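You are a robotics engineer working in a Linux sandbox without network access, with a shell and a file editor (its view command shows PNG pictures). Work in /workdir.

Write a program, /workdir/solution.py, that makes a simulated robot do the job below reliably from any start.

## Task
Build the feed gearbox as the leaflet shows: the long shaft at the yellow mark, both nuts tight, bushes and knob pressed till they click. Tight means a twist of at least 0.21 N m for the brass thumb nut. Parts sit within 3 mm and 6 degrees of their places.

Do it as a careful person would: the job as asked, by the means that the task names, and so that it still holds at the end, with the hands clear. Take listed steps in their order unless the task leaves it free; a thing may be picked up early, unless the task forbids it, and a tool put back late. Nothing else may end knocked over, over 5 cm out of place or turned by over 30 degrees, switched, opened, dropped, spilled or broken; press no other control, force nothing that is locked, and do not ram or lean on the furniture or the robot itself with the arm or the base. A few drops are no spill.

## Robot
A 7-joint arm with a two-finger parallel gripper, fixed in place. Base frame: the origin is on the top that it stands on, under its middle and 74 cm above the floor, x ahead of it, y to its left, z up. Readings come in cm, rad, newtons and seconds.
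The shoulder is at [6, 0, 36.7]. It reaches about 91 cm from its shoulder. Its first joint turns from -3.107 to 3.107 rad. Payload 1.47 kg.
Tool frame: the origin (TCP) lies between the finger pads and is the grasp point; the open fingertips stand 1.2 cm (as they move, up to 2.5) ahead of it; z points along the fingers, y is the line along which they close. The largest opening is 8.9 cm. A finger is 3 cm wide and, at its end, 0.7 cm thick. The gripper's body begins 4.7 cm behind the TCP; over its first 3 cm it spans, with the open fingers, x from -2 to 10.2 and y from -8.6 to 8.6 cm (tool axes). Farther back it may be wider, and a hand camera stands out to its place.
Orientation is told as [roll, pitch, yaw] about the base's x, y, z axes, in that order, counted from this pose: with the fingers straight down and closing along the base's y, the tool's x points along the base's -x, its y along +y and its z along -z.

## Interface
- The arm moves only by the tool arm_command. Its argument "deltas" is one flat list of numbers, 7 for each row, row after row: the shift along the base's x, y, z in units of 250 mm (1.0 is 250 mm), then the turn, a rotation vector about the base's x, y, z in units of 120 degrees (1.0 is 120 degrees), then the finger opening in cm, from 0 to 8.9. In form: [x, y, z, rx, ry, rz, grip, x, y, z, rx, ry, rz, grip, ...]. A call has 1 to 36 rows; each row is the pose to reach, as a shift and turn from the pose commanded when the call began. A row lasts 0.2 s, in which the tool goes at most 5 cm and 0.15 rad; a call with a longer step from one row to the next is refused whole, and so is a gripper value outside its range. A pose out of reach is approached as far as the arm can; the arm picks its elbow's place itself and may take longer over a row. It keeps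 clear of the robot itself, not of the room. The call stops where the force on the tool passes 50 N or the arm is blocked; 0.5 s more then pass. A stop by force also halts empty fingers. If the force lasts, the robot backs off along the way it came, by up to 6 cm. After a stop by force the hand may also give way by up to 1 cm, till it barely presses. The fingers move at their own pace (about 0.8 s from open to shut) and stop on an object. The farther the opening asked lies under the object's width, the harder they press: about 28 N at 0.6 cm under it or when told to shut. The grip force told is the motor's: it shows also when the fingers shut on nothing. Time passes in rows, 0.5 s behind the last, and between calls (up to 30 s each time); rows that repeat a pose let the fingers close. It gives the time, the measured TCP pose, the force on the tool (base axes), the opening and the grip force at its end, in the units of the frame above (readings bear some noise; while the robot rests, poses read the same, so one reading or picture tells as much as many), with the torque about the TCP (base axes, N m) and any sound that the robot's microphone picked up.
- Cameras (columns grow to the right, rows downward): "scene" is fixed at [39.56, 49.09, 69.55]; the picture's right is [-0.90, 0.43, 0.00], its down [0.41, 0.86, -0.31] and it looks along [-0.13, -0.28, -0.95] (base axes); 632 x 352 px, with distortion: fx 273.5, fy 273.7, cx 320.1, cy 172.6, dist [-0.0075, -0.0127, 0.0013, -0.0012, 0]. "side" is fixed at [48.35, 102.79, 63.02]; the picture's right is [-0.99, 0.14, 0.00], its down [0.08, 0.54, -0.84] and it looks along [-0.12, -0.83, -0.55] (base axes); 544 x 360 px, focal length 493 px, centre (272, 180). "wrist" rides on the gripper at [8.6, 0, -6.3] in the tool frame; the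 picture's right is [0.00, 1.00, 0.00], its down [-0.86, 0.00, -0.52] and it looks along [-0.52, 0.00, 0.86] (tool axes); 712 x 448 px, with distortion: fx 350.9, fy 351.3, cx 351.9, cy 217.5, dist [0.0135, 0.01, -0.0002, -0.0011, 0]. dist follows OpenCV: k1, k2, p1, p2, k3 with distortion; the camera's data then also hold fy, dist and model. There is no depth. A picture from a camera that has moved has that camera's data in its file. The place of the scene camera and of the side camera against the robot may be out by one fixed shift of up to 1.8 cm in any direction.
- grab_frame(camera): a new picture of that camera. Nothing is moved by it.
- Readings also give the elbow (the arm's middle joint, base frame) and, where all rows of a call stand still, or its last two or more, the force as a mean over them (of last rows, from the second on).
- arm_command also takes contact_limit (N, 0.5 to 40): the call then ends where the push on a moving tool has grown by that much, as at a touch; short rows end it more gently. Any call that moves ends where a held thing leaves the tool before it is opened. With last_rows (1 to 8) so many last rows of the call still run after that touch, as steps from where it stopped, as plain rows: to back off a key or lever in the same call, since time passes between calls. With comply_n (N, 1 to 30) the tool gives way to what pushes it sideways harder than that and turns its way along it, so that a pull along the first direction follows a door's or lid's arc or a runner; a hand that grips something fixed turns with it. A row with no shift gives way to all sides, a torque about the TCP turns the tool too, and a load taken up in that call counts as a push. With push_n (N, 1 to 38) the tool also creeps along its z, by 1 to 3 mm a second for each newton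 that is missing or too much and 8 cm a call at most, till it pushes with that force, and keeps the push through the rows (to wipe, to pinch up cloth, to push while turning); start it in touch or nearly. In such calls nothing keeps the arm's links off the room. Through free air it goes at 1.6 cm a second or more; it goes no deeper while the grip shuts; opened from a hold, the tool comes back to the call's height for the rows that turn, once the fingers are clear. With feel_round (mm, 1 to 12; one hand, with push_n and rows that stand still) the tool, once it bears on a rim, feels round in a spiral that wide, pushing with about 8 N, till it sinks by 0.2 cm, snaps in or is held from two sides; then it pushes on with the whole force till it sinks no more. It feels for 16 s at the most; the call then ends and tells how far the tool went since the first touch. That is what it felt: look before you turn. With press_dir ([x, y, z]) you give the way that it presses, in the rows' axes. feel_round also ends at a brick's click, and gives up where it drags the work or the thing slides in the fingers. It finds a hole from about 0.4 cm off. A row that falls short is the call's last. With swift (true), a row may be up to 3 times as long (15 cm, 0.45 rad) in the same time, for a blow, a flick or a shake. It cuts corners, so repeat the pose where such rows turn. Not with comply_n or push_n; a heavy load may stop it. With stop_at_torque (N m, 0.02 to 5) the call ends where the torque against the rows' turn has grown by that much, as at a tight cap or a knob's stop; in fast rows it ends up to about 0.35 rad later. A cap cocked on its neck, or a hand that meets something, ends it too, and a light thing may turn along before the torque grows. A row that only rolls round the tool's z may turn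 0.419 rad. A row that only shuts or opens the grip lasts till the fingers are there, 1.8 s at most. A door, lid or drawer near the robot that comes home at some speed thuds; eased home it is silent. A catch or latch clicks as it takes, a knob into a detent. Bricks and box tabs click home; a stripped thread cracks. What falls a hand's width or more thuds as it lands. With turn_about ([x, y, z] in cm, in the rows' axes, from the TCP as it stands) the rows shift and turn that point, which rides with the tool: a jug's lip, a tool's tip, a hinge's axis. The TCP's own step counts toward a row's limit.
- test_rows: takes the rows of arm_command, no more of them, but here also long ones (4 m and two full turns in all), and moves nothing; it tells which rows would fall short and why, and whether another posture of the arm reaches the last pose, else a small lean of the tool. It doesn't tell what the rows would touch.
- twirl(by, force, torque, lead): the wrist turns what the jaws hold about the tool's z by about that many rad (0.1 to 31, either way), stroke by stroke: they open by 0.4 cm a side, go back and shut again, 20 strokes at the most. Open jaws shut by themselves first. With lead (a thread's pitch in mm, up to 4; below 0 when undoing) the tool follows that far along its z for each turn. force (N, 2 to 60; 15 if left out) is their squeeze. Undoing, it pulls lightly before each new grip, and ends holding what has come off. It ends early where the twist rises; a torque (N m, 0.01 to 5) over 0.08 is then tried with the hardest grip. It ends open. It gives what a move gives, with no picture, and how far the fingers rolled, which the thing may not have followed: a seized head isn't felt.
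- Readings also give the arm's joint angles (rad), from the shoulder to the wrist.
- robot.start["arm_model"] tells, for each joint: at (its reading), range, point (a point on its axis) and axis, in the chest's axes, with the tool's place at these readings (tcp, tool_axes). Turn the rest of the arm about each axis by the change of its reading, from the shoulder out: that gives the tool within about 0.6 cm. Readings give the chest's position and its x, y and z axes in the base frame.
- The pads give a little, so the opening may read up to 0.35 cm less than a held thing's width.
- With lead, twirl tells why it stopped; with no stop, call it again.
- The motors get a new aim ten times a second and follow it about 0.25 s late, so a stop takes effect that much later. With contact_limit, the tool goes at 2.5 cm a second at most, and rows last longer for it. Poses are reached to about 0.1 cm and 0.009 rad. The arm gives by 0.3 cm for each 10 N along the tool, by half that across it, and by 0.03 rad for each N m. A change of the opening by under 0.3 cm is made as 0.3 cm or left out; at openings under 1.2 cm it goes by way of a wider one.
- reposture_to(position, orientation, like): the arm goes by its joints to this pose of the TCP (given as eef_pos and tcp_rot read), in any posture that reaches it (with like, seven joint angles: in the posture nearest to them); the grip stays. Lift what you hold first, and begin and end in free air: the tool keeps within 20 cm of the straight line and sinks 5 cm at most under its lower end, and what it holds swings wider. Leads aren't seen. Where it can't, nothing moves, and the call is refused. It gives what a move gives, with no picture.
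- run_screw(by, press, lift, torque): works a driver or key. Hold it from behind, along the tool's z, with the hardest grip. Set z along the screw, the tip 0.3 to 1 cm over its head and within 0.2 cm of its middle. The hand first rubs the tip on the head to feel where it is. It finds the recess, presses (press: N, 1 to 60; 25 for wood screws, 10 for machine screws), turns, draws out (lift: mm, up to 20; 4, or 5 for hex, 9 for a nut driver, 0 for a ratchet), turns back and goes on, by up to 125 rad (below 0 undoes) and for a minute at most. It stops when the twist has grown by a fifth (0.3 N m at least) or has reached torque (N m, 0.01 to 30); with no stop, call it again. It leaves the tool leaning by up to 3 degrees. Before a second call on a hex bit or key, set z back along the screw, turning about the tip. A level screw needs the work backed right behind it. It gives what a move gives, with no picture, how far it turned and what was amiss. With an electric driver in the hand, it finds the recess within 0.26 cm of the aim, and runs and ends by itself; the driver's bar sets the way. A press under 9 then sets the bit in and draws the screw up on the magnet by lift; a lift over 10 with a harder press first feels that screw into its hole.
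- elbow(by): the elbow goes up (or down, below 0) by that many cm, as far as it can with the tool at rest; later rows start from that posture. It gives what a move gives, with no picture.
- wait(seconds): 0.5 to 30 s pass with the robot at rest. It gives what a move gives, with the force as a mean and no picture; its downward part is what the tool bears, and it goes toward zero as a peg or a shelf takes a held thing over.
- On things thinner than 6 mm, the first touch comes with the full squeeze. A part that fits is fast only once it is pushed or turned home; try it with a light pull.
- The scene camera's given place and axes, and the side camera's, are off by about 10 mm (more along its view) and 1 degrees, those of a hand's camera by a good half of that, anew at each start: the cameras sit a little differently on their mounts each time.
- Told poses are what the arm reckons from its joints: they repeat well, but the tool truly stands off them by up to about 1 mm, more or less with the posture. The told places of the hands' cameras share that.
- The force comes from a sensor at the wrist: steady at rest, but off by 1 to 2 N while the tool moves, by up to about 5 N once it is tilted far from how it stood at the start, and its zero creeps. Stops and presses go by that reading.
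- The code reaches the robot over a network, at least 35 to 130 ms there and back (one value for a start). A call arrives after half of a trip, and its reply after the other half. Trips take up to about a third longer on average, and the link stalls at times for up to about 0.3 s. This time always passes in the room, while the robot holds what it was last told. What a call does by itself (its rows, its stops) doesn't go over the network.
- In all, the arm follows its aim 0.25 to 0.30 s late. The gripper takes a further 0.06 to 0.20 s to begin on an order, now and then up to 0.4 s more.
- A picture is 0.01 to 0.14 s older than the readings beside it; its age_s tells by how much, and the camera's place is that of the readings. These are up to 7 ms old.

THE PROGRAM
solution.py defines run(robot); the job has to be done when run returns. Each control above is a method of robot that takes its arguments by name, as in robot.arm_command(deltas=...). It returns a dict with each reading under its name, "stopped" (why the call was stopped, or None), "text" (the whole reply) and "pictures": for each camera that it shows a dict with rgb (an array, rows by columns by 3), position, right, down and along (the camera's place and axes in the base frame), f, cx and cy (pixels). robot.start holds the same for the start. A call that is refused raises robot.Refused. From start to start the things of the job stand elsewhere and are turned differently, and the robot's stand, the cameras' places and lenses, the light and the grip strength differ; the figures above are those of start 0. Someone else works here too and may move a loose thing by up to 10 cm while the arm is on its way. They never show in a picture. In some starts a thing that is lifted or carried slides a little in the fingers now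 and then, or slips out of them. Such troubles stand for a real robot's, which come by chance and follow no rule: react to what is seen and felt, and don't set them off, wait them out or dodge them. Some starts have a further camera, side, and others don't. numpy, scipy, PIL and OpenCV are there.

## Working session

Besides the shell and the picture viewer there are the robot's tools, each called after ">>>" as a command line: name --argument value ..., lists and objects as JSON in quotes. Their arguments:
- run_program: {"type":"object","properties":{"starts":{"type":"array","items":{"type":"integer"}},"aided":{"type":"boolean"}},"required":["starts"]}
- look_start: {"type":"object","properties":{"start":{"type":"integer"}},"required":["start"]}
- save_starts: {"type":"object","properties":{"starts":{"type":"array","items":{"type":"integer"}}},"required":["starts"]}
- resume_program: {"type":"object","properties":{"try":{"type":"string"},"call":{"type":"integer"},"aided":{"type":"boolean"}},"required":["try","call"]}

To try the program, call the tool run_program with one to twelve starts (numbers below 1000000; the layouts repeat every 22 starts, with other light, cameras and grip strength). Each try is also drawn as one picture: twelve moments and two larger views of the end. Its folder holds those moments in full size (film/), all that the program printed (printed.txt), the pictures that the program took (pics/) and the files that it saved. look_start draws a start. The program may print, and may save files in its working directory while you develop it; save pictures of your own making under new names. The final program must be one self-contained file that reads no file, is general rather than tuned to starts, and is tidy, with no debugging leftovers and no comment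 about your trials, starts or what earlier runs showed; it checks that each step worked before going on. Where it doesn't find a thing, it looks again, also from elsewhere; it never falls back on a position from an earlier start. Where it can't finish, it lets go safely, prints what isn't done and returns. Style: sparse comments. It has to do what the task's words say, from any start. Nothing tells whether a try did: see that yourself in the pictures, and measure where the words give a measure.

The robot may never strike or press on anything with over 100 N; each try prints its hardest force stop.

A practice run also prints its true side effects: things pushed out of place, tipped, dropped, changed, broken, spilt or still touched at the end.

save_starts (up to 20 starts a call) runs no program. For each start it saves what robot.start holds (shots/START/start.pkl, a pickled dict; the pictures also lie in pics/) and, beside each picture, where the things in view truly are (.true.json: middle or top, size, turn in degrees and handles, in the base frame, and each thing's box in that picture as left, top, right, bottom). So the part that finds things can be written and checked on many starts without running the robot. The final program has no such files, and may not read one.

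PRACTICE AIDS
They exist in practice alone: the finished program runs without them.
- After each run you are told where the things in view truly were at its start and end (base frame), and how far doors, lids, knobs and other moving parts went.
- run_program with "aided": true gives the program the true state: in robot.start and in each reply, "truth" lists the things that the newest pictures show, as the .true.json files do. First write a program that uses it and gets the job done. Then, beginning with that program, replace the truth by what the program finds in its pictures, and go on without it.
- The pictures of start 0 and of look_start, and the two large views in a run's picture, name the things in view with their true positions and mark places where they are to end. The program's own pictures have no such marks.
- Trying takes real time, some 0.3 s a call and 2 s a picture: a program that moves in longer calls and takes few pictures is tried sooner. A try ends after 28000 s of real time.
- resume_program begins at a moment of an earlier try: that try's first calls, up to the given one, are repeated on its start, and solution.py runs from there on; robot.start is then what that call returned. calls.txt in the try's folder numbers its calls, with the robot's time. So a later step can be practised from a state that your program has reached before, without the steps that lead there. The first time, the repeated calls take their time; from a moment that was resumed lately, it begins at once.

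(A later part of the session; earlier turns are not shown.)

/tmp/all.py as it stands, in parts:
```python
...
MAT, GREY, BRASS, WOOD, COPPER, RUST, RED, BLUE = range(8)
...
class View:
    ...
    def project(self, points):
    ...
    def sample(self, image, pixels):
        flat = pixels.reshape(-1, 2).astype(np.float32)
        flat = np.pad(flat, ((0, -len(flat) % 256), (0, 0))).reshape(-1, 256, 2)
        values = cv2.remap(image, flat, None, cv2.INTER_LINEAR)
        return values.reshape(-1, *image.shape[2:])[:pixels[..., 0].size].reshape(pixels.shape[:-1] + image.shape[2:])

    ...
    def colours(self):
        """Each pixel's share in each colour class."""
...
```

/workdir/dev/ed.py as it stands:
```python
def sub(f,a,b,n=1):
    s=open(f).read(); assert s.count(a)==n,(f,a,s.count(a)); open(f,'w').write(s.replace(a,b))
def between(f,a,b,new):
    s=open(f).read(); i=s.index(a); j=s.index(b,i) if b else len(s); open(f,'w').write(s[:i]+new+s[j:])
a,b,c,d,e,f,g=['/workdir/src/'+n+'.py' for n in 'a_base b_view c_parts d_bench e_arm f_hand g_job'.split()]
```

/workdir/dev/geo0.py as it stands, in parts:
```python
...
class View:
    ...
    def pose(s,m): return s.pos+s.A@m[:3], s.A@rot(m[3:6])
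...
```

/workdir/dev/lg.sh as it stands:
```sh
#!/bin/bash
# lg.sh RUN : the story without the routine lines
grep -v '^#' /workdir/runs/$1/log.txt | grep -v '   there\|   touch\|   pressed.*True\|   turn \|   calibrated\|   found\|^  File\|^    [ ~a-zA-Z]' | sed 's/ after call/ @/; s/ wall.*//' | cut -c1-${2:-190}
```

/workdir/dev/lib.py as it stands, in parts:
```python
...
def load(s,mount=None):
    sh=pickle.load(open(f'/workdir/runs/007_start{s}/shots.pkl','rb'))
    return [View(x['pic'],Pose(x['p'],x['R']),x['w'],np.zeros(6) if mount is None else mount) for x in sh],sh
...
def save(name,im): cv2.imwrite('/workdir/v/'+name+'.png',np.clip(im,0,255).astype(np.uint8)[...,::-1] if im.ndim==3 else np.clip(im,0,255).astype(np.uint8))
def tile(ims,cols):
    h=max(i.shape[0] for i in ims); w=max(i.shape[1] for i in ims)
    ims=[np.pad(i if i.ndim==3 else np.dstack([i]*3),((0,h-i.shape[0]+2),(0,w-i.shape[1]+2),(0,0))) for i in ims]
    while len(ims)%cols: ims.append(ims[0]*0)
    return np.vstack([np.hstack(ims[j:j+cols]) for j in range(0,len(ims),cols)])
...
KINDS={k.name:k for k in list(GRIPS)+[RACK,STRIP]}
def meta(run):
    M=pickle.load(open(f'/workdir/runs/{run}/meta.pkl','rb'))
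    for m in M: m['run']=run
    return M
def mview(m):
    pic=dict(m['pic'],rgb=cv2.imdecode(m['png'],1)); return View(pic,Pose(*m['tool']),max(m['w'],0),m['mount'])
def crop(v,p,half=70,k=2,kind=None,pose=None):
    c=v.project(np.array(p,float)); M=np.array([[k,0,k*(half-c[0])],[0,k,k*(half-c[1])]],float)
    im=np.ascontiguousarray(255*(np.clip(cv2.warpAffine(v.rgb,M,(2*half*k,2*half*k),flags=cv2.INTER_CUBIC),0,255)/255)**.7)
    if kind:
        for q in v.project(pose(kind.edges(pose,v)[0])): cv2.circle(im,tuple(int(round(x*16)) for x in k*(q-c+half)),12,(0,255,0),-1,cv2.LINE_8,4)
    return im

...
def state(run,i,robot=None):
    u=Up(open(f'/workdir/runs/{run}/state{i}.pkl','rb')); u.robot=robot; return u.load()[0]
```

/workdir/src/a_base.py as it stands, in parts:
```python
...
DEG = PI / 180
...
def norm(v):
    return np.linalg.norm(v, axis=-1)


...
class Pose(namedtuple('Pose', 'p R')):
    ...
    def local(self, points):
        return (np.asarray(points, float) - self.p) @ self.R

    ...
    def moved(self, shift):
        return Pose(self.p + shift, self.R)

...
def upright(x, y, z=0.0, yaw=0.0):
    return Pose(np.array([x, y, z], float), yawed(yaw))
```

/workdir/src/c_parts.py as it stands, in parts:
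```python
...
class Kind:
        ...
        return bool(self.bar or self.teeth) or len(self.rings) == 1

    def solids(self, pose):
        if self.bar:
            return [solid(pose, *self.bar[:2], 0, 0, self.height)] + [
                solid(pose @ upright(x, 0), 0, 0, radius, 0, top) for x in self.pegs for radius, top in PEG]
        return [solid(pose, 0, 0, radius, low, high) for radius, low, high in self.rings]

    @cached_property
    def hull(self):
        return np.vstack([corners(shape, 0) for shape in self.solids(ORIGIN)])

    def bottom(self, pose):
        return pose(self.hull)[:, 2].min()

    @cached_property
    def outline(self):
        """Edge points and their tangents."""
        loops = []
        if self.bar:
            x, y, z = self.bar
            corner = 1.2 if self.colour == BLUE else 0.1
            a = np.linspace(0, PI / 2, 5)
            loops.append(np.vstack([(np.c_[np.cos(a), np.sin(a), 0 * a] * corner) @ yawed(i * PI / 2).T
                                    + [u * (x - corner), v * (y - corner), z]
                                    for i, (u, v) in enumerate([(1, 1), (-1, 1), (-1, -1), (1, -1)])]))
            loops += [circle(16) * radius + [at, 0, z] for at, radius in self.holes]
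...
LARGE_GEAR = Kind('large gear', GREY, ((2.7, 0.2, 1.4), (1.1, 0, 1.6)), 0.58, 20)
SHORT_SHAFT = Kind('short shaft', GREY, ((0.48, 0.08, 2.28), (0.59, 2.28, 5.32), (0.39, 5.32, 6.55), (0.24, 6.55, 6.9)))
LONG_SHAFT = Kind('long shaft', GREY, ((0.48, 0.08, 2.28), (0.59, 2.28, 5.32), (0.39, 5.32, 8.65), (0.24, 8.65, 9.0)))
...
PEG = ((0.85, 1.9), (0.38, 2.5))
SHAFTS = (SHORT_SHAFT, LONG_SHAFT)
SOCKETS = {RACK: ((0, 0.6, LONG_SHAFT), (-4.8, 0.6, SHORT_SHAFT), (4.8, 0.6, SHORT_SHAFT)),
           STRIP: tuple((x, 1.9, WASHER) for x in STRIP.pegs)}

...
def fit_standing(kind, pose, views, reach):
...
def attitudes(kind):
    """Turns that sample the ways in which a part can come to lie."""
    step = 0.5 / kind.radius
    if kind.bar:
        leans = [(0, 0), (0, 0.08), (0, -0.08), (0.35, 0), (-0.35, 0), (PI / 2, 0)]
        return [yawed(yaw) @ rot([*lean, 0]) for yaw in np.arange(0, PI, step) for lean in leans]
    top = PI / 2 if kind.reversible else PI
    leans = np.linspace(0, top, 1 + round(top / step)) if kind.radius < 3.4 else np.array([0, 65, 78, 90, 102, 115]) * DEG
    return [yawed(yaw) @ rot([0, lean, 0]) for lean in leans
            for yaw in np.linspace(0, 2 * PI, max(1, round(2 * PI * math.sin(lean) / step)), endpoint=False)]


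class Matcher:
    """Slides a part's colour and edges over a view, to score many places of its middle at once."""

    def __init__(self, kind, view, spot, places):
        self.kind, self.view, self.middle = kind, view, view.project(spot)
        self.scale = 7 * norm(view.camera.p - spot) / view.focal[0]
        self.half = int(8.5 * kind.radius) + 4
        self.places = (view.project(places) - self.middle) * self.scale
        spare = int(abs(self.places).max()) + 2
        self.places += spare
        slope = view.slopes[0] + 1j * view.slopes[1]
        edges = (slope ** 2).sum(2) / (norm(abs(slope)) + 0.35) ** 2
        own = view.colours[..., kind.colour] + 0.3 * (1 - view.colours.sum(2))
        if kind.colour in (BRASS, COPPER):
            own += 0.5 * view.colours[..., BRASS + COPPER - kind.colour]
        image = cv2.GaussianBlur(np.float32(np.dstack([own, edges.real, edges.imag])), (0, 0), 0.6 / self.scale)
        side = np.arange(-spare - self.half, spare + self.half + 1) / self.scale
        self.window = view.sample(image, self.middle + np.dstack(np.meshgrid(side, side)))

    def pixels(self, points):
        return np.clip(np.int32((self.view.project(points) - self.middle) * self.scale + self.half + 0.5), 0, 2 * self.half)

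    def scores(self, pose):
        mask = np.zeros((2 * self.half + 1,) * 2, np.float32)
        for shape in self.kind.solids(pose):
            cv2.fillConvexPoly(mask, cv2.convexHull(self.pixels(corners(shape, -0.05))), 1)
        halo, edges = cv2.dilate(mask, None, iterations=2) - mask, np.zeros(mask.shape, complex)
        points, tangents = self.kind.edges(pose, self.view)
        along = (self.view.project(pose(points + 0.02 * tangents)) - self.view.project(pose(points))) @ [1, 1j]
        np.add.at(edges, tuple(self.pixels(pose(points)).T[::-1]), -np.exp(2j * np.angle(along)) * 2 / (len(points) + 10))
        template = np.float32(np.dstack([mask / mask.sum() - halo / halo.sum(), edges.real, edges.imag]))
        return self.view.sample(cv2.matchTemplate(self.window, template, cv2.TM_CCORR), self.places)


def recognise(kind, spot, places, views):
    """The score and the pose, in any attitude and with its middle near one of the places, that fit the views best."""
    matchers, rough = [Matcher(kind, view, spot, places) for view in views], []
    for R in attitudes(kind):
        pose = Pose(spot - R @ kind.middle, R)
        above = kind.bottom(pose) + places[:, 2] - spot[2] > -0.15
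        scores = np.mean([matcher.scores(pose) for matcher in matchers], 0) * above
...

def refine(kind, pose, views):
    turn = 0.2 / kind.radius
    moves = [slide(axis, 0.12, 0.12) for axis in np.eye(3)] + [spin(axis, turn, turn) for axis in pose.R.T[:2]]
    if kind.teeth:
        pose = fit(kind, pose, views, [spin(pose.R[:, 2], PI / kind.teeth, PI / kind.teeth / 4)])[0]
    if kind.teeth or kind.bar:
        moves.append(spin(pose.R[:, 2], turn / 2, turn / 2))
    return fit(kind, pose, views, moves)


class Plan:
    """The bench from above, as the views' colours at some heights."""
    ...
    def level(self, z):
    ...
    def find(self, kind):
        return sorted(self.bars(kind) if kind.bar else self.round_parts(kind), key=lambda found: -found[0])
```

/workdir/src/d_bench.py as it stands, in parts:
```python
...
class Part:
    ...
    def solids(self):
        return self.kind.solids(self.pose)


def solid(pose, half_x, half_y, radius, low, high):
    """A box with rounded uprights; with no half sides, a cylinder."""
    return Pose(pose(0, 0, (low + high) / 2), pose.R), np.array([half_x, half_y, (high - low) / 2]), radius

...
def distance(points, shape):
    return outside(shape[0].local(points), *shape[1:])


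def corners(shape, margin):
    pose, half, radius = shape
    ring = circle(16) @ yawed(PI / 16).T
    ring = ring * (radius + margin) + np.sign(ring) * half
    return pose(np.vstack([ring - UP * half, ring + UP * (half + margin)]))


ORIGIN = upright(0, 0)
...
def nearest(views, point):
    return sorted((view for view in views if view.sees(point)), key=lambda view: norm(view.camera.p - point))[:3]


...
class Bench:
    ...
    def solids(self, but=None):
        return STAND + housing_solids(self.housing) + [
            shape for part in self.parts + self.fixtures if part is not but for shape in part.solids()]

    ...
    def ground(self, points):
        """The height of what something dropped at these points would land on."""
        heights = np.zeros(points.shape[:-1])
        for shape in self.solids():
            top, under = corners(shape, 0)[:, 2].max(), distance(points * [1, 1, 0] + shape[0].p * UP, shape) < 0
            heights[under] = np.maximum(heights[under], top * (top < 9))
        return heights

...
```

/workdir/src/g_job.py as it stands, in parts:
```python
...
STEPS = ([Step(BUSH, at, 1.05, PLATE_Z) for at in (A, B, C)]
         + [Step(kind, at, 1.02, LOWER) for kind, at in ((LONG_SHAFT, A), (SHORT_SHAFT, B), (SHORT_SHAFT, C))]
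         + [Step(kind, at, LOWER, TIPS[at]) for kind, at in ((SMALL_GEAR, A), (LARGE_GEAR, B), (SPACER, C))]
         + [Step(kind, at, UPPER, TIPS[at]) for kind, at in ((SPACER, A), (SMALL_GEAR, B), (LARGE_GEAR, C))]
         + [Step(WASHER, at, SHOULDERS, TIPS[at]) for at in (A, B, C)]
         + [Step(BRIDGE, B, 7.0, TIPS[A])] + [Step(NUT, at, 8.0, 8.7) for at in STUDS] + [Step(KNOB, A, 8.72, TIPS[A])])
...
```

View /workdir/runs/019_start23/film.png

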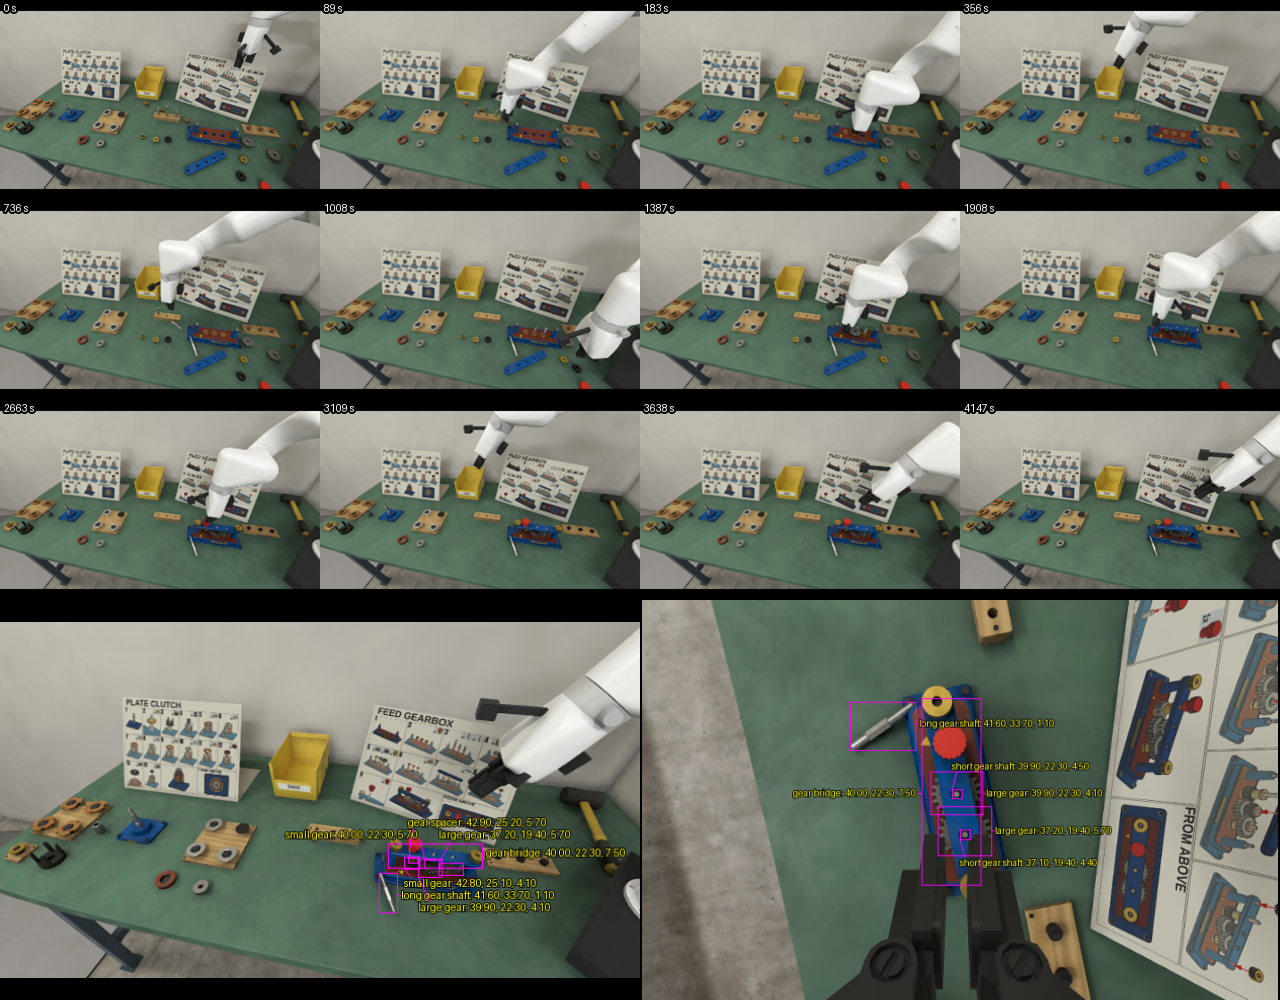

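```bash
cd /workdir && cat dev/show.py; grep -n "identify\|PRACTICE\|look " runs/019_start25/log.txt | sed -n '/PRACTICE DROP washer/,+24p' | cut -c1-120; python - <<'E'
exec(open('dev/lib.py').read())
M=meta('019_start25')
print(len(M)); print(M[-1]['truth'][:3])
E
```

```text
exec(open('/workdir/dev/lib.py').read())
M=meta(sys.argv[1]); k=float(sys.argv[2]); ims=[]
for i in map(int,sys.argv[3:]):
    im=np.ascontiguousarray(255*(mview(M[i]).rgb/255)**.7); im=cv2.resize(im,None,fx=k,fy=k,interpolation=cv2.INTER_AREA); cv2.putText(im,str(i),(2,16),0,.6,(255,255,0),2); ims.append(im)
save('show',tile(ims,2 if k>.7 else 3))
641:   PRACTICE DROP washer [36.01, 6.96, 12.63] 7.20 12.57
646:#502 look 94
653:#509 look 95
656:#512 look 96
659:#515 look 97
662:#518 look 98
666:#522 look 99
669:#525 look 100
672:#528 look 101
675:#531 look 102
683:#534 look 103
686:#537 look 104
689:#540 look 105
692:#543 look 106
693:   identify [-18.29, -8.63, 1.88] [('washer', 0.57)]
696:#546 look 107
699:#549 look 108
702:#552 look 109
705:#555 look 110
706:   identify [-7.03, -1.65, 3.35] [('washer', 0.51)]
709:#558 look 111
712:#561 look 112
715:#564 look 113
718:#567 look 114
719:   identify [-18.46, -8.01, 2.7] [('washer', 0.58)]
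261
[{'name': 'long gear shaft', 'centre': [46.2, 28.6, 5.5], 'size': [1.1, 1.3, 9.0], 'yaw': -120.0, 'tilt': 0, 'foot_top_z': [1.0, 10.0]}, {'name': 'shaft washer', 'centre': [36.0, 9.6, 1.3], 'size': [2.4, 2.4, 0.4], 'yaw': 131.0, 'tilt': 173, 'foot_top_z': [0.8, 1.7]}, {'name': 'short gear shaft', 'centre': [40.5, 22.9, 4.5], 'size': [1.1, 1.3, 6.9], 'yaw': -119.0, 'tilt': 1, 'foot_top_z': [1.0, 7.9]}]
```

```bash
cd /workdir && python - <<'E'
exec(open('dev/lib.py').read())
M=meta('019_start25')
save('show',tile([crop(mview(M[i]),[36,9.6,1.3],70,2) for i in (103,104,105,106,95,102)],3))
E
```

```text
(no output)
```

View /workdir/v/show.png

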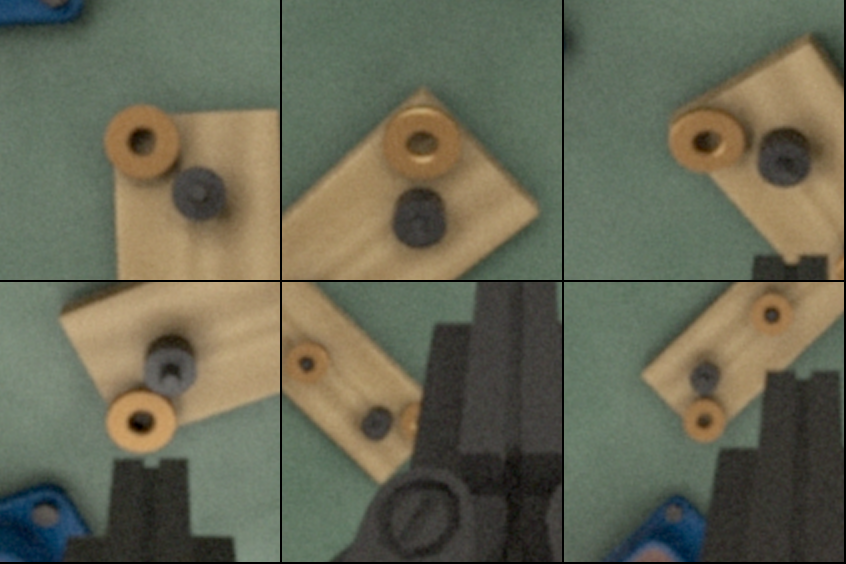

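```bash
cd /workdir && cat > dev/cases.py <<'E'
exec(open('/workdir/dev/lib.py').read())
import re,ast
NAMES={'bush':'bush','washer':'shaft washer','spacer':'gear spacer','thumb nut':'thumb nut','knob':'knob','small gear':'small gear','large gear':'large gear','short shaft':'short gear shaft','long shaft':'long gear shaft','bridge':'gear bridge'}
def cases(run):
    M=meta(run); out=[]; looks=[]; step=None
    for l in open(f'/workdir/runs/{run}/log.txt'):
        if m:=re.match(r'#\d+ look (\d+)',l): looks.append(int(m[1]))
        elif m:=re.match(r'==== step (\d+)',l): step=int(m[1])
        elif (m:=re.match(r'   identify (\[.*?\]) (\[.*\])',l)) and step is not None:
            out.append(dict(run=run,step=step,views=looks[-4:],spot=ast.literal_eval(m[1]),old=ast.literal_eval(m[2])))
    return M,out
if __name__=='__main__':
    names=set()
    for s in (23,25,26,28,29,31,36):
        try: M,C=cases(f'019_start{s}')
        except Exception as e: print(s,e); continue
        for m in M:
            for t in m['truth'] or []: names.add(t['name'])
        print(s,len(M),len(C))
    print(names)
E
python dev/cases.py
```

```text
23 434 41
25 261 26
26 275 38
28 127 8
29 228 17
31 281 41
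36 178 17
{'flanged bush', 'short gear shaft', 'gear bridge', 'small gear', 'shaft washer', 'large gear', 'gear spacer', 'long gear shaft'}
```

```bash
cd /workdir && cat > dev/cases.py <<'E'
exec(open('/workdir/dev/lib.py').read())
import re,ast
NAMES={'bush':'flanged bush','washer':'shaft washer','spacer':'gear spacer','small gear':'small gear','large gear':'large gear','short shaft':'short gear shaft','long shaft':'long gear shaft','bridge':'gear bridge'}
def cases(run):
    M=meta(run); out=[]; looks=[]; step=None; grasp=None; seen=[]
    for l in open(f'/workdir/runs/{run}/log.txt'):
        if m:=re.match(r'#\d+ look (\d+)',l): looks.append(int(m[1]))
        elif m:=re.match(r'==== step (\d+)',l): step=int(m[1]); grasp=None
        elif (m:=re.match(r'   grasp [a-z ]+ (\[.*?\])',l)) and grasp is None: grasp=ast.literal_eval(m[1])
        elif (m:=re.match(r'   identify (\[.*?\]) (\[.*\])',l)) and step is not None:
            old=ast.literal_eval(m[2]); spot=ast.literal_eval(m[1])
            for name,score in old:
                if name not in NAMES: continue
                bench=state(run,step).bench; kind=KINDS[name]
                if grasp is not None and STEPS[step].kind is kind:
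                    lost=min((p for p in bench.parts if p.kind is kind and not p.fitted),key=lambda p:norm(p.pose.p[:2]-grasp[:2])); bench.parts=[p for p in bench.parts if p is not lost]
                P=bench.housing(spot); T={tuple(t['centre']):t for i in looks[-4:] for t in M[i]['truth'] or [] if t['name']==NAMES[name]}
                T=[t for t in T.values() if all(norm(p.pose(kind.middle)-t['centre'])>0.7 for p in bench.parts if p.kind is kind)]
                t=min(T,key=lambda t:norm(P-t['centre']),default=None); far=norm((P-t['centre'])[:2]) if t else 99
                key=(step,name,tuple(np.round(np.array(spot[:2])/1.5)),tuple(t['centre']) if far<6 else None)
                if key in seen: continue
                seen.append(key)
                out.append(dict(run=run,step=step,views=[M[i] for i in looks[-4:]],idx=looks[-4:],spot=P,kind=name,old=score,true=t if far<6 else None,far=far,parts=[(p.kind.name,tuple(p.pose),p.fitted) for p in bench.parts]))
    return out
def case_bench(c):
    bench=state(c['run'],c['step']).bench; bench.parts=[Part(KINDS[k],Pose(*p),f) for k,p,f in c['parts']]; return bench
if __name__=='__main__':
    C=[c for s in (23,25,26,28,29,31,36) for c in cases(f'019_start{s}')]
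    pickle.dump(C,open('/workdir/dev/cases.pkl','wb'))
    for i,c in enumerate(C): print(i,c['run'][-2:],c['step'],c['kind'],c['old'],round(c['far'],1) if c['true'] else '-',(c['true']['centre'][2],c['true']['tilt']) if c['true'] else '',end=' | ' if i%3<2 else '\n')
E
python dev/cases.py
```

```text
Traceback (most recent call last):
  File "/workdir/dev/cases.py", line 28, in <module>
    C=[c for s in (23,25,26,28,29,31,36) for c in cases(f'019_start{s}')]
                                                  ~~~~~^^^^^^^^^^^^^^^^^
  File "/workdir/dev/cases.py", line 16, in cases
    lost=min((p for p in bench.parts if p.kind is kind and not p.fitted),key=lambda p:norm(p.pose.p[:2]-grasp[:2])); bench.parts=[p for p in bench.parts if p is not lost]
ValueError: min() iterable argument is empty
```

```bash
cd /workdir && sed -i 's/-grasp\[:2\])); bench/-grasp[:2]),default=None); bench/' dev/cases.py && python dev/cases.py
```

```text
0 23 2 bush 1.35 0.1 (1.2, 0) | 1 23 3 long shaft 0.48 -  | 2 23 3 long shaft 0.81 0.0 (0.6, 90)
3 23 4 short shaft 0.47 4.4 (0.6, 90) | 4 23 4 short shaft 0.45 -  | 5 23 4 short shaft 0.4 4.4 (0.6, 90)
6 23 4 short shaft 0.8 0.5 (0.6, 90) | 7 23 4 short shaft 0.86 0.2 (0.6, 90) | 8 23 6 small gear 0.85 0.0 (0.8, 0)
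9 23 9 spacer 1.12 0.2 (1.0, 90) | 10 23 9 spacer 1.42 0.6 (0.8, 180) | 11 23 14 washer 1.13 0.8 (1.7, 29)
12 23 14 washer 1.44 0.1 (0.2, 0) | 13 25 2 bush 1.32 0.0 (1.2, 0) | 14 25 2 bush 1.27 0.0 (1.2, 0)
15 25 9 spacer 1.32 0.1 (0.8, 0) | 16 25 12 washer 0.57 3.0 (1.3, 173) | 17 25 12 washer 0.51 - 
18 25 12 washer 0.58 2.6 (1.3, 173) | 19 25 12 washer 0.51 -  | 20 25 12 washer 0.58 - 
21 25 12 washer 0.54 -  | 22 25 14 washer 0.58 3.1 (1.3, 173) | 23 25 14 washer 0.65 - 
24 25 14 washer 0.58 2.6 (1.3, 173) | 25 25 14 washer 0.69 -  | 26 25 14 washer 0.53 - 
27 25 14 washer 0.52 -  | 28 25 14 washer 0.57 -  | 29 25 14 washer 0.54 - 
30 25 14 washer 0.66 -  | 31 26 2 bush 1.41 0.1 (1.2, 0) | 32 26 2 bush 1.37 0.1 (1.2, 0)
33 26 3 long shaft 0.4 1.9 (5.7, 27) | 34 26 3 long shaft 0.4 1.2 (5.7, 27) | 35 26 3 long shaft 0.39 4.8 (5.7, 27)
36 26 3 long shaft 0.44 -  | 37 26 3 long shaft 0.37 1.3 (5.7, 27) | 38 26 3 long shaft 0.45 - 
39 26 3 long shaft 0.13 -  | 40 26 3 long shaft 0.4 4.7 (5.7, 27) | 41 26 3 long shaft 0.41 - 
42 28 2 bush 1.39 0.0 (1.2, 0) | 43 28 2 bush 1.31 0.1 (1.2, 180) | 44 28 2 bush 1.04 0.2 (1.1, 76)
45 28 2 bush 1.39 0.1 (1.2, 0) | 46 28 3 long shaft 0.52 5.2 (2.8, 90) | 47 28 3 long shaft 0.77 0.8 (2.8, 90)
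48 28 3 long shaft 0.9 0.1 (0.6, 90) | 49 28 3 long shaft 0.94 0.0 (0.6, 90) | 50 29 0 bush 1.2 0.1 (1.2, 180)
51 29 0 bush 0.96 0.6 (1.1, 76) | 52 29 0 bush 1.3 0.1 (1.2, 0) | 53 29 2 bush 1.32 0.1 (1.2, 0)
54 29 6 small gear 0.85 0.1 (0.8, 180) | 55 29 10 small gear 0.67 0.2 (0.8, 180) | 56 29 10 small gear 0.08 - 
57 29 10 small gear 0.64 -  | 58 29 10 small gear 0.62 -  | 59 29 10 small gear 0.65 - 
60 29 10 small gear 0.71 -  | 61 29 10 small gear 0.77 -  | 62 31 0 bush 0.8 - 
63 31 0 large gear 0.5 -  | 64 31 0 large gear 0.46 -  | 65 31 0 large gear 0.47 - 
66 31 0 large gear 0.28 -  | 67 31 0 large gear 0.64 -  | 68 31 0 large gear 0.6 - 
69 31 1 bush 0.9 -  | 70 31 1 large gear 0.43 -  | 71 31 1 large gear 0.52 - 
72 31 1 large gear 0.47 -  | 73 31 1 large gear 0.66 -  | 74 31 1 large gear 0.52 - 
75 36 2 bush 1.26 0.5 (1.2, 0) | 76 36 2 bush 1.3 0.1 (1.2, 0) | 77 36 3 long shaft 0.87 1.1 (1.6, 105)
78 36 3 long shaft 0.88 0.1 (0.6, 90) | 79 36 3 long shaft 0.91 0.0 (0.6, 90) | 80 36 4 short shaft 0.47 - 
81 36 4 short shaft 0.85 0.4 (0.6, 90) | 82 36 4 short shaft 0.85 0.1 (0.6, 90) | 83 36 4 short shaft 0.84 0.1 (0.6, 90)
84 36 4 short shaft 0.87 0.0 (0.6, 90) | 
```

```bash
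cd /workdir && cp -r src old/src4 && python - <<'E'
exec(open('dev/ed.py').read())
sub(c,'''    leans = np.linspace(0, top, 1 + round(top / step)) if kind.radius < 3.4 else np.array([0, 65, 78, 90, 102, 115]) * DEG
''','''    leans = np.linspace(0, top, 1 + round(top / step)) if kind.radius < 3.4 else SHAFT_LEANS
''')
sub(c,'''SHAFTS = (SHORT_SHAFT, LONG_SHAFT)
''','''SHAFTS = (SHORT_SHAFT, LONG_SHAFT)
SHAFT_LEANS = np.array([0, 10, 20, 30, 42, 55, 68, 79, 90, 101, 113]) * DEG
''')
between(c,'class Matcher:','def refine(','''class Matcher:
    """Slides a part's colour and edges over a view, to score many places of its middle at once."""

    def __init__(self, kind, view, spot, places):
        self.kind, self.view, self.middle = kind, view, view.project(spot)
        self.scale = 7 * norm(view.camera.p - spot) / view.focal[0]
        self.half = int(8.5 * kind.radius) + 4
        self.places = (view.project(places) - self.middle) * self.scale
        spare = int(abs(self.places).max()) + 2
        self.places += spare
        slope = view.slopes[0] + 1j * view.slopes[1]
        edges = (slope ** 2).sum(2) / (norm(abs(slope)) + 0.35) ** 2
        own = view.share_of(kind.colour) + 0.3 * (1 - view.colours.sum(2))
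        image = cv2.GaussianBlur(np.float32(np.dstack([own, edges.real, edges.imag])), (0, 0), 0.6 / self.scale)
        side = np.arange(-spare - self.half, spare + self.half + 1) / self.scale
        self.window = view.sample(image, self.middle + np.dstack(np.meshgrid(side, side)))

    def pixels(self, points):
        return np.clip(np.int32((self.view.project(points) - self.middle) * self.scale + self.half + 0.5), 0, 2 * self.half)

    def scores(self, pose):
        mask = np.zeros((2 * self.half + 1,) * 2, np.float32)
        for shape in self.kind.solids(pose):
            cv2.fillConvexPoly(mask, cv2.convexHull(self.pixels(corners(shape, -0.05))), 1)
        halo, edges = cv2.dilate(mask, None, iterations=2) - mask, np.zeros(mask.shape, complex)
        points, tangents = self.kind.edges(pose, self.view)
        along = (self.view.project(pose(points + 0.02 * tangents)) - self.view.project(pose(points))) @ [1, 1j]
        np.add.at(edges, tuple(self.pixels(pose(points)).T[::-1]), -np.exp(2j * np.angle(along)) * 2 / (len(points) + 10))
        template = np.float32(np.dstack([mask / mask.sum() - halo / halo.sum(), edges.real, edges.imag]))
        return self.view.sample(cv2.matchTemplate(self.window, template, cv2.TM_CCORR), self.places)


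def colour_share(kind, pose, views):
    """How much of the part's body shows its colour."""
    pixels = [view.project(pose(kind.body)) for view in views]
    own = sum(view.sample(view.share_of(kind.colour), at).sum() for view, at in zip(views, pixels))
    return own / (sum(view.sample(view.colours, at).sum() for view, at in zip(views, pixels)) + 1)


def recognise(kind, spot, places, views, others):
    """The score and the pose, in any attitude and with its middle near one of the places, that fit the views best."""
    matchers, rough = [Matcher(kind, view, spot, places) for view in views], []
    for R in attitudes(kind):
        pose = Pose(spot - R @ kind.middle, R)
        above = kind.bottom(pose) + places[:, 2] - spot[2] > -0.15
        scores = np.mean([matcher.scores(pose) for matcher in matchers], 0) * above
        rough.append((scores.max(), pose.moved(places[scores.argmax()] - spot)))
    fine, tried = [], []
    for likeness, pose in sorted(rough, key=lambda entry: -entry[0]):
        if len(tried) < 6 and all(norm(pose(kind.hull) - other(kind.hull)).max() > 0.6 and
                                  (pose.R[:, 2] @ other.R[:, 2] < 0.9 or norm(pose.p - other.p) > 1.5) for other in tried):
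            tried.append(pose)
            pose, score = refine(kind, pose, views)
            clash = max((other.encloses(pose(kind.body)).mean() for other in others), default=0)
            fine.append((score + 0.5 * likeness + 2 * min(0, kind.bottom(pose) + 0.1) - 2 * clash, pose, score, likeness, colour_share(kind, pose, views), clash, kind.bottom(pose)))
    return max(fine, key=lambda entry: entry[0])


''')
sub(c,'''    def bottom(self, pose):''','''    @cached_property
    def body(self):
        """Points well inside the part."""
        points = np.random.default_rng(0).uniform(self.hull.min(0), self.hull.max(0), (1500, 3))
        return points[self.depth(points) > 0.12]

    def depth(self, points):
        inside = -np.min([distance(points, shape) for shape in self.solids(ORIGIN)], 0)
        return np.minimum(inside, norm(points[..., :2]) - self.bore) if self.bore else inside

    def bottom(self, pose):''')
sub(b,'''    @cached_property
    def slopes(self):''','''    def share_of(self, colour):
        similar = 0.5 * self.colours[..., BRASS + COPPER - colour] if colour in (BRASS, COPPER) else 0
        return self.colours[..., colour] + similar

    @cached_property
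    def slopes(self):''')
sub(d,'''        return self.kind.solids(self.pose)

''','''        return self.kind.solids(self.pose)

    def encloses(self, points):
        return self.kind.depth(self.pose.local(points)) > 0

''')
E
cat > dev/idt.py <<'E'
exec(open('/workdir/dev/cases.py').read().split("if __name__")[0])
C=pickle.load(open('/workdir/dev/cases.pkl','rb'))
def one(i):
    c=C[i]; t0=time.time(); bench=case_bench(c); kind=KINDS[c['kind']]; V=[mview(m) for m in c['views']]; spot=c['spot']
    reach=3.5; grid=np.mgrid[-reach:reach:0.2,-reach:reach:0.2].reshape(2,-1).T+spot[:2]
    top=max(bench.ground(np.c_[grid,0*grid[:,0]]).max()+kind.radius,spot[2]+1)
    places=np.vstack([np.c_[grid,0*grid[:,0]+z] for z in np.arange(0.2,top,0.2)])
    near=[p for p in bench.parts if norm(p.pose.p-spot)<16]
    for p in near: places=places[np.min([distance(places,s) for s in p.solids()],0)>0]
    r=recognise(kind,spot,places,V,near); pose=r[1]; t=c['true']
    err=f"err {norm(pose(kind.middle)-t['centre']):.1f} tilt {math.degrees(math.acos(np.clip(pose.R[2,2],-1,1))):.0f}/{t['tilt']} far {c['far']:.1f}" if t else 'NONE'
    return f"{i} {c['kind']} old {c['old']} new {r[0]:.2f} e {r[2]:.2f} l {r[3]:.2f} col {r[4]:.2f} cl {r[5]:.2f} b {r[6]:.1f} {err} {time.time()-t0:.0f}s"
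if __name__=='__main__':
    import multiprocessing as mp
    cv2.setNumThreads(1)
    with mp.Pool(2) as P:
        for l in P.imap(one,[int(x) for x in sys.argv[1:]] or range(len(C))): print(l,flush=True)
E
OMP_NUM_THREADS=1 timeout 570 python dev/idt.py 1 2 3 4 6 8 9 11 16 17 18 20 25 30 33 34 35 36 37 44 46 47 51 54 55 57 58 59 60 61 62 63 67 68 69 73 77 80 81
```

```text
1 long shaft old 0.48 new 0.58 e 0.34 l 0.47 col 0.52 cl 0.00 b 1.2 NONE 61s
2 long shaft old 0.81 new 0.72 e 0.38 l 0.68 col 0.70 cl 0.00 b 0.1 err 0.2 tilt 88/90 far 0.0 51s
3 short shaft old 0.47 new 0.43 e 0.23 l 0.40 col 0.32 cl 0.00 b 0.8 err 6.6 tilt 28/90 far 4.4 30s
4 short shaft old 0.45 new 0.50 e 0.31 l 0.38 col 0.38 cl 0.00 b 0.0 NONE 43s
6 short shaft old 0.8 new 0.80 e 0.46 l 0.69 col 0.81 cl 0.00 b -0.0 err 0.1 tilt 91/90 far 0.5 37s
8 small gear old 0.85 new 0.83 e 0.50 l 0.66 col 0.66 cl 0.00 b -0.1 err 0.1 tilt 3/0 far 0.0 15s
9 spacer old 1.12 new 1.12 e 0.61 l 1.02 col 0.71 cl 0.00 b 0.0 err 0.1 tilt 94/90 far 0.2 5s
11 washer old 1.13 new 1.12 e 0.64 l 0.97 col 0.85 cl 0.00 b 0.9 err 0.0 tilt 30/29 far 0.8 5s
16 washer old 0.57 new 1.15 e 0.63 l 1.03 col 0.94 cl 0.00 b 0.8 err 0.1 tilt 9/173 far 3.0 4s
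17 washer old 0.51 new 0.59 e 0.44 l 0.31 col 0.00 cl 0.00 b 2.8 NONE 6s
18 washer old 0.58 new 1.12 e 0.60 l 1.03 col 0.93 cl 0.00 b 0.8 err 0.1 tilt 12/173 far 2.6 4s
20 washer old 0.58 new 0.64 e 0.44 l 0.39 col 0.00 cl 0.00 b 0.4 NONE 5s
25 washer old 0.69 new 0.70 e 0.49 l 0.42 col 0.02 cl 0.00 b 0.7 NONE 4s
30 washer old 0.66 new 0.66 e 0.47 l 0.39 col 0.01 cl 0.00 b 0.4 NONE 4s
33 long shaft old 0.4 new 0.69 e 0.45 l 0.49 col 0.41 cl 0.00 b 1.6 err 0.1 tilt 27/27 far 1.9 44s
34 long shaft old 0.4 new 0.65 e 0.45 l 0.40 col 0.37 cl 0.00 b 1.7 err 0.2 tilt 27/27 far 1.2 51s
35 long shaft old 0.39 new 0.42 e 0.26 l 0.32 col 0.36 cl 0.00 b -0.0 err 6.1 tilt 67/27 far 4.8 64s
36 long shaft old 0.44 new 0.43 e 0.32 l 0.22 col 0.10 cl 0.00 b 2.5 NONE 45s
37 long shaft old 0.37 new 0.66 e 0.46 l 0.40 col 0.36 cl 0.00 b 1.6 err 0.1 tilt 27/27 far 1.3 54s
44 bush old 1.04 new 1.07 e 0.57 l 1.00 col 0.69 cl 0.00 b 0.0 err 0.1 tilt 76/76 far 0.2 10s
46 long shaft old 0.52 new 0.54 e 0.30 l 0.49 col 0.68 cl 0.00 b 0.6 err 2.3 tilt 63/90 far 5.2 57s
47 long shaft old 0.77 new 0.77 e 0.42 l 0.71 col 0.94 cl 0.00 b 2.2 err 0.1 tilt 91/90 far 0.8 63s
51 bush old 0.96 new 0.95 e 0.52 l 0.85 col 0.62 cl 0.00 b 0.1 err 0.0 tilt 75/76 far 0.6 11s
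54 small gear old 0.85 new 0.85 e 0.49 l 0.72 col 0.76 cl 0.00 b -0.1 err 0.1 tilt 3/180 far 0.1 12s
55 small gear old 0.67 new 0.67 e 0.37 l 0.60 col 0.81 cl 0.00 b -0.0 err 0.1 tilt 2/180 far 0.2 12s
57 small gear old 0.64 new 0.67 e 0.46 l 0.42 col 0.08 cl 0.00 b 0.1 NONE 15s
58 small gear old 0.62 new 0.67 e 0.45 l 0.43 col 0.03 cl 0.00 b 1.3 NONE 13s
59 small gear old 0.65 new 0.65 e 0.45 l 0.42 col 0.06 cl 0.00 b 1.5 NONE 13s
60 small gear old 0.71 new 0.69 e 0.48 l 0.43 col 0.05 cl 0.00 b 1.5 NONE 12s
61 small gear old 0.77 new 0.80 e 0.51 l 0.58 col 0.09 cl 0.00 b 0.8 NONE 12s
62 bush old 0.8 new -0.56 e 0.57 l 0.85 col 0.85 cl 0.72 b -0.2 NONE 11s
63 large gear old 0.5 new 0.53 e 0.37 l 0.32 col 0.06 cl 0.00 b 0.9 NONE 24s
67 large gear old 0.64 new -0.19 e 0.28 l 0.68 col 0.82 cl 0.40 b -0.0 NONE 24s
68 large gear old 0.6 new 0.52 e 0.41 l 0.47 col 0.65 cl 0.00 b -0.2 NONE 24s
69 bush old 0.9 new -0.51 e 0.34 l 0.72 col 0.75 cl 0.61 b 0.8 NONE 12s
73 large gear old 0.66 new -0.07 e 0.23 l 0.54 col 0.79 cl 0.29 b 0.0 NONE 24s
77 long shaft old 0.87 new 0.86 e 0.44 l 0.84 col 0.88 cl 0.00 b 0.1 err 0.1 tilt 106/105 far 1.1 46s
80 short shaft old 0.47 new 0.44 e 0.26 l 0.36 col 0.30 cl 0.00 b 0.0 NONE 31s
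81 short shaft old 0.85 new 0.85 e 0.44 l 0.82 col 0.86 cl 0.00 b -0.1 err 0.1 tilt 91/90 far 0.4 31s
```

```bash
cd /workdir && python - <<'E'
exec(open('dev/lib.py').read())
J=state('019_start31',0); V=J.first_views; b=J.bench
print([(p.kind.name,b.housing.local(p.pose.p)[:2].round(1).tolist()) for p in b.parts if p.kind.teeth])
plan=Plan(V,b.housing@upright(3,0),45,30)
for colour,pose in plan.find(LARGE_GEAR)[:6]:
    p2,e=fit_standing(LARGE_GEAR,pose,nearest(V,pose.p),.32); print(round(colour,2),b.housing.local(pose.p).round(1),round(e,2))
M=meta('019_start31'); T=[t for m in M[:9] for t in m['truth'] if t['name']=='large gear']; print({tuple(t['centre']) for t in T})
P=b.housing(-21,1,1)
L=plan.level(1.5); im=np.dstack([L[...,GREY],L[...,MAT],L[...,BLUE]])*255
save('show',np.vstack([tile([crop(v,P,60,2) for v in V],4)[:,:720],im[::-1,:720]]))
E
```

```text
[('large gear', [-28.6, 0.3]), ('small gear', [20.9, 15.0]), ('small gear', [-17.1, 10.1])]
0.96 [-28.5   0.2   0. ] 0.45
0.57 [47.1  4.4  0. ] 0.21
0.42 [  8.4 -13.    0. ] 0.14
0.32 [-15.7 -18.    0. ] 0.18
0.32 [ 12.  -27.3   0. ] 0.1
0.3 [-29.5 -25.6   0. ] 0.16
{(27.9, 11.8, 0.8), (22.9, 5.8, 0.8)}
```

View /workdir/v/show.png

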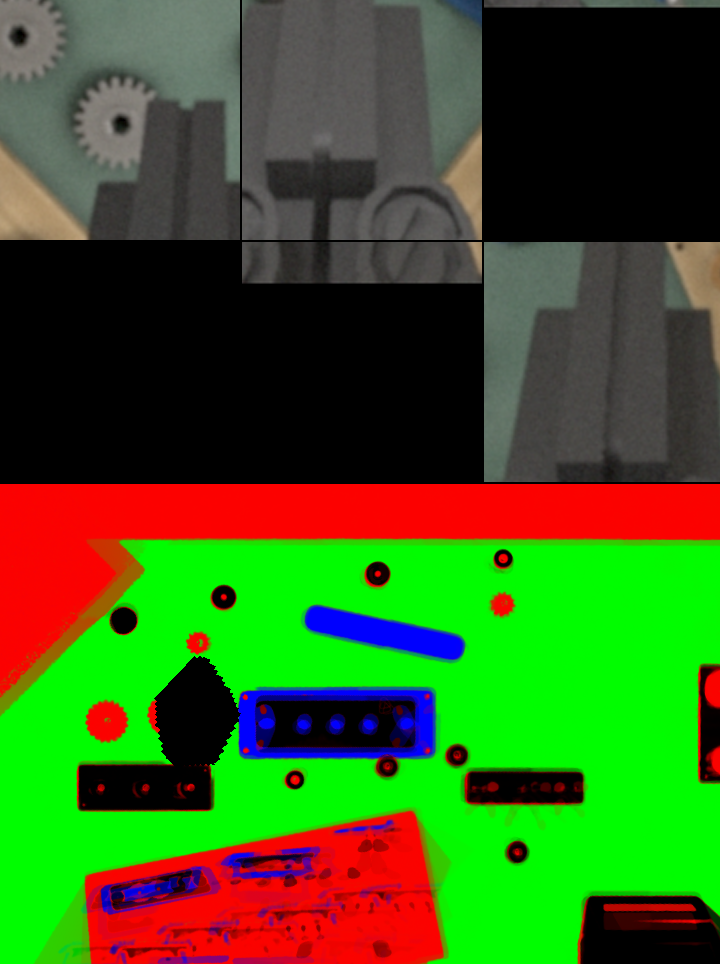

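```bash
cd /workdir && ls shots | tr '\n' ' '; python - <<'E'
exec(open('dev/lib.py').read())
import os
for s in sorted(map(int,os.listdir('shots'))):
    st=pickle.load(open(f'shots/{s}/start.pkl','rb')); print(s,st['eef_pos'],np.round(st['tcp_rot'],2),np.round(st['joint angles'],1))
E
head -12 runs/019_start35/log.txt | cut -c1-200; grep -h "repo" runs/01[0-7]_start13/log.txt | head -3 | cut -c1-250
```

```text
0 1 10 11 12 13 14 15 16 17 18 19 2 3 4 5 6 7 8 9 0 [10.39, 35.41, 28.74] [0. 0. 0.] [ 1.3 -0.3  0.1  2.5  0.   1.  -1.7]
1 [14.1, 33.48, 29.1] [0. 0. 0.] [ 1.2 -0.4  0.1  2.5  0.   1.  -1.8]
2 [10.38, 48.01, 30.99] [0. 0. 0.] [ 1.4  0.1  0.1  2.  -0.   1.1 -1.7]
3 [37.57, 15.01, 34.86] [ 0. -0. -0.] [ 1.3 -0.6 -0.7  2.4 -0.4  1.2 -2.4]
4 [46.0, 4.98, 35.88] [ 0.  0. -0.] [ 1.6 -0.8 -1.1  2.1 -0.7  1.4 -2.4]
5 [41.18, 21.39, 34.4] [0. 0. 0.] [ 0.9 -0.2 -0.3  2.2 -0.1  1.1 -2.5]
6 [21.7, 32.37, 29.41] [-0.  0.  0.] [ 0.8 -0.3  0.3  2.5  0.1  1.  -2.1]
7 [45.86, 6.22, 34.34] [ 0.  0. -0.] [ 1.6 -0.7 -1.1  2.2 -0.7  1.4 -2.4]
8 [45.14, -10.16, 28.18] [0. 0. 0.] [-1.8 -0.9  1.3  2.3  0.9  1.4  2.2]
9 [26.58, 38.03, 33.99] [ 0. -0. -0.] [ 0.9 -0.1  0.2  2.1  0.   1.1 -2.1]
10 [31.72, 41.96, 27.71] [0. 0. 0.] [ 0.9  0.1  0.1  2.  -0.   1.  -2.1]
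11 [14.35, 46.09, 36.82] [0. 0. 0.] [ 1.3 -0.   0.1  2.   0.   1.2 -1.8]
12 [41.88, 13.04, 32.26] [0. 0. 0.] [ 0.9 -0.3 -0.5  2.3 -0.2  1.1 -2.6]
13 [15.24, 49.4, 29.73] [0. 0. 0.] [ 1.3  0.1  0.1  2.  -0.   1.  -1.7]
14 [39.67, 35.76, 37.81] [0. 0. 0.] [ 0.7  0.   0.1  1.8 -0.   1.3 -2.3]
15 [43.06, -16.94, 31.98] [0. 0. 0.] [-0.9 -0.2  0.5  2.3  0.1  1.1  2.6]
16 [45.5, -8.64, 31.51] [-0.  0.  0.] [-1.8 -0.9  1.2  2.2  0.9  1.4  2.2]
17 [43.63, 15.16, 31.08] [0. 0. 0.] [ 1.3 -0.3 -0.8  2.3 -0.3  1.1 -2.6]
18 [27.02, 33.9, 35.68] [ 0. -0.  0.] [ 0.9 -0.3  0.1  2.2  0.   1.2 -2.1]
19 [46.26, 3.41, 33.37] [0. 0. 0.] [ 1.1 -0.4 -0.9  2.2 -0.3  1.2 -2.8]
#1 arm_  t2 p[46.27, -1.7, 32.78] yaw0.1 F[0.1, 0.1, -0.1] Tz0.0 w0.0 q1.5 1.0 -2.0 2.2 0.9 1.6 2.3 
Traceback (most recent call last):
  File "solution.py", line 1762, in run
    JOB = Job(robot); JOB.set_up()
                      ~~~~~~~~~~^^
  File "solution.py", line 1442, in set_up
    first, housing = self.find_housing()
                     ~~~~~~~~~~~~~~~~~^^
  File "solution.py", line 1425, in find_housing
    raise Trouble('the housing is nowhere to be seen')
<run_path>.Trouble: the housing is nowhere to be seen
#2 arm_  t4 p[46.27, -1.7, 32.78] yaw0.1 F[0.0, 0.0, 0.0] Tz0.0 w0.79 q1.5 1.0 -2.0 2.2 0.9 1.6 2.3 grep: runs/01[0-7]_start13/log.txt: No such file or directory
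```

```bash
cd /workdir && dev/lg.sh 019_start36 150 | sed -n '/step 3 /,$p' | grep -v "locate" | head -70
```

```text
==== step 3 long shaft @ 219
   plan 0.08
   grasp long shaft [62.33, 33.19, 6.33] -165.14 0.00 2.20 1.50 1.10
   PRACTICE DROP long shaft [62.28, 33.19, 16.91] 7.38 11.78
   TROUBLE the long shaft slipped out of the fingers
   spots [[26.6, -0.8, 0.6], [8.0, -4.0, 1.2], [3.8, -1.4, 3.3]] ['long shaft']
   identify [26.57, -0.85, 0.6] [('long shaft', 0.87)]
   stray long shaft [62.83, 36.05, 2.83] 106.57 0.00
   plan 24.81
   grasp long shaft [60.51, 38.87, 3.68] 130.22 0.00 2.20 0.77 1.10
   sink 1.32 1.27 [22.4, 0.39]
   parked long shaft 21.46 96.00 -10.74
   identify [18.0, 1.0, 0.85] [('long shaft', 0.88)]
   stray long shaft [55.6, 38.32, 0.58] 90.00 0.00
   plan 23.47
   grasp long shaft [52.6, 36.0, 2.6] -142.58 0.00 2.20 0.51 1.10
   sink 0.59 0.58 [22.5, 0.44]
   parked long shaft 20.13 90.00 -0.00
   identify [18.0, 1.0, 0.59] [('long shaft', 0.91)]
   stray long shaft [55.65, 38.31, 0.58] 90.00 0.00
   plan 13.22
   grasp long shaft [49.89, 33.9, 3.0] -142.58 32.00 1.88 0.30 0.78
   TROUBLE the fingers met something beside the long shaft
   spots [[18.3, 0.9, 0.6]] ['long shaft']
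   identify [18.28, 0.85, 0.6] [('long shaft', 0.89)]
   stray long shaft [55.64, 38.33, 0.58] 90.00 0.00
   plan 15.86
   grasp long shaft [49.94, 33.98, 3.0] -142.90 32.00 1.88 0.30 0.78
   hold [0.046, -0.025, -0.237] 1.97 0.50 0.44
   sink 1.02 0.99 [4.01, 0.0]
==== step 4 short shaft @ 422
   plan 0.07
   grasp short shaft [58.94, 29.84, 6.33] -165.05 0.00 2.20 1.50 1.10
   PRACTICE DROP short shaft [58.95, 29.86, 15.9] 9.03 7.49
   TROUBLE the short shaft slipped out of the fingers
   spots [[18.9, -8.0, 2.8], [18.7, 0.6, 0.6], [7.9, -4.0, 1.2], [3.9, -1.7, 3.2]] ['short shaft']
   identify [18.87, -7.97, 2.8] [('short shaft', 0.47)]
   identify [18.74, 0.63, 0.6] [('short shaft', 0.85)]
   stray short shaft [56.0, 35.3, 0.58] 90.00 0.00
   plan 23.64
   grasp short shaft [52.17, 36.0, 2.6] 169.57 0.00 2.20 0.51 1.10
   sink 0.58 0.58 [21.41, 0.49]
   parked short shaft 20.00 90.00 0.06
   identify [18.0, 1.0, 0.58] [('short shaft', 0.85)]
   stray short shaft [54.85, 37.6, 0.58] 90.00 0.00
   plan 23.47
   grasp short shaft [52.03, 35.07, 2.6] -142.57 0.00 2.20 0.51 1.10
   sink 0.60 0.57 [21.39, 0.51]
   parked short shaft 20.16 90.00 -0.17
   identify [18.0, 1.0, 0.6] [('short shaft', 0.84)]
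   stray short shaft [54.77, 37.58, 0.58] 90.00 0.00
   plan 23.47
   grasp short shaft [52.0, 35.11, 2.6] -142.78 0.00 2.20 0.51 1.10
   sink 0.58 0.58 [21.49, 0.53]
   parked short shaft 20.00 90.00 0.00
   identify [18.0, 1.0, 0.58] [('short shaft', 0.87)]
   stray short shaft [54.88, 37.7, 0.58] 90.00 0.00
   plan 23.47
   grasp short shaft [51.86, 35.41, 2.6] -142.57 0.00 2.20 0.51 1.10
   sink 0.61 0.58 [21.41, 0.54]
   parked short shaft 20.23 90.00 0.11
   identify [18.0, 1.0, 0.61] [('short shaft', 0.86)]
   stray short shaft [54.84, 37.67, 0.58] 90.00 0.00
   plan 23.48
   grasp short shaft [52.06, 35.13, 2.6] -142.57 0.00 2.20 0.51 1.10
   sink 0.58 0.55 [21.48, 0.48]
   parked short shaft 20.00 90.00 -0.23
   identify [18.0, 1.0, 0.58] [('short shaft', 0.87)]
   stray short shaft [54.83, 37.63, 0.58] 90.00 0.00
   plan 23.47
```

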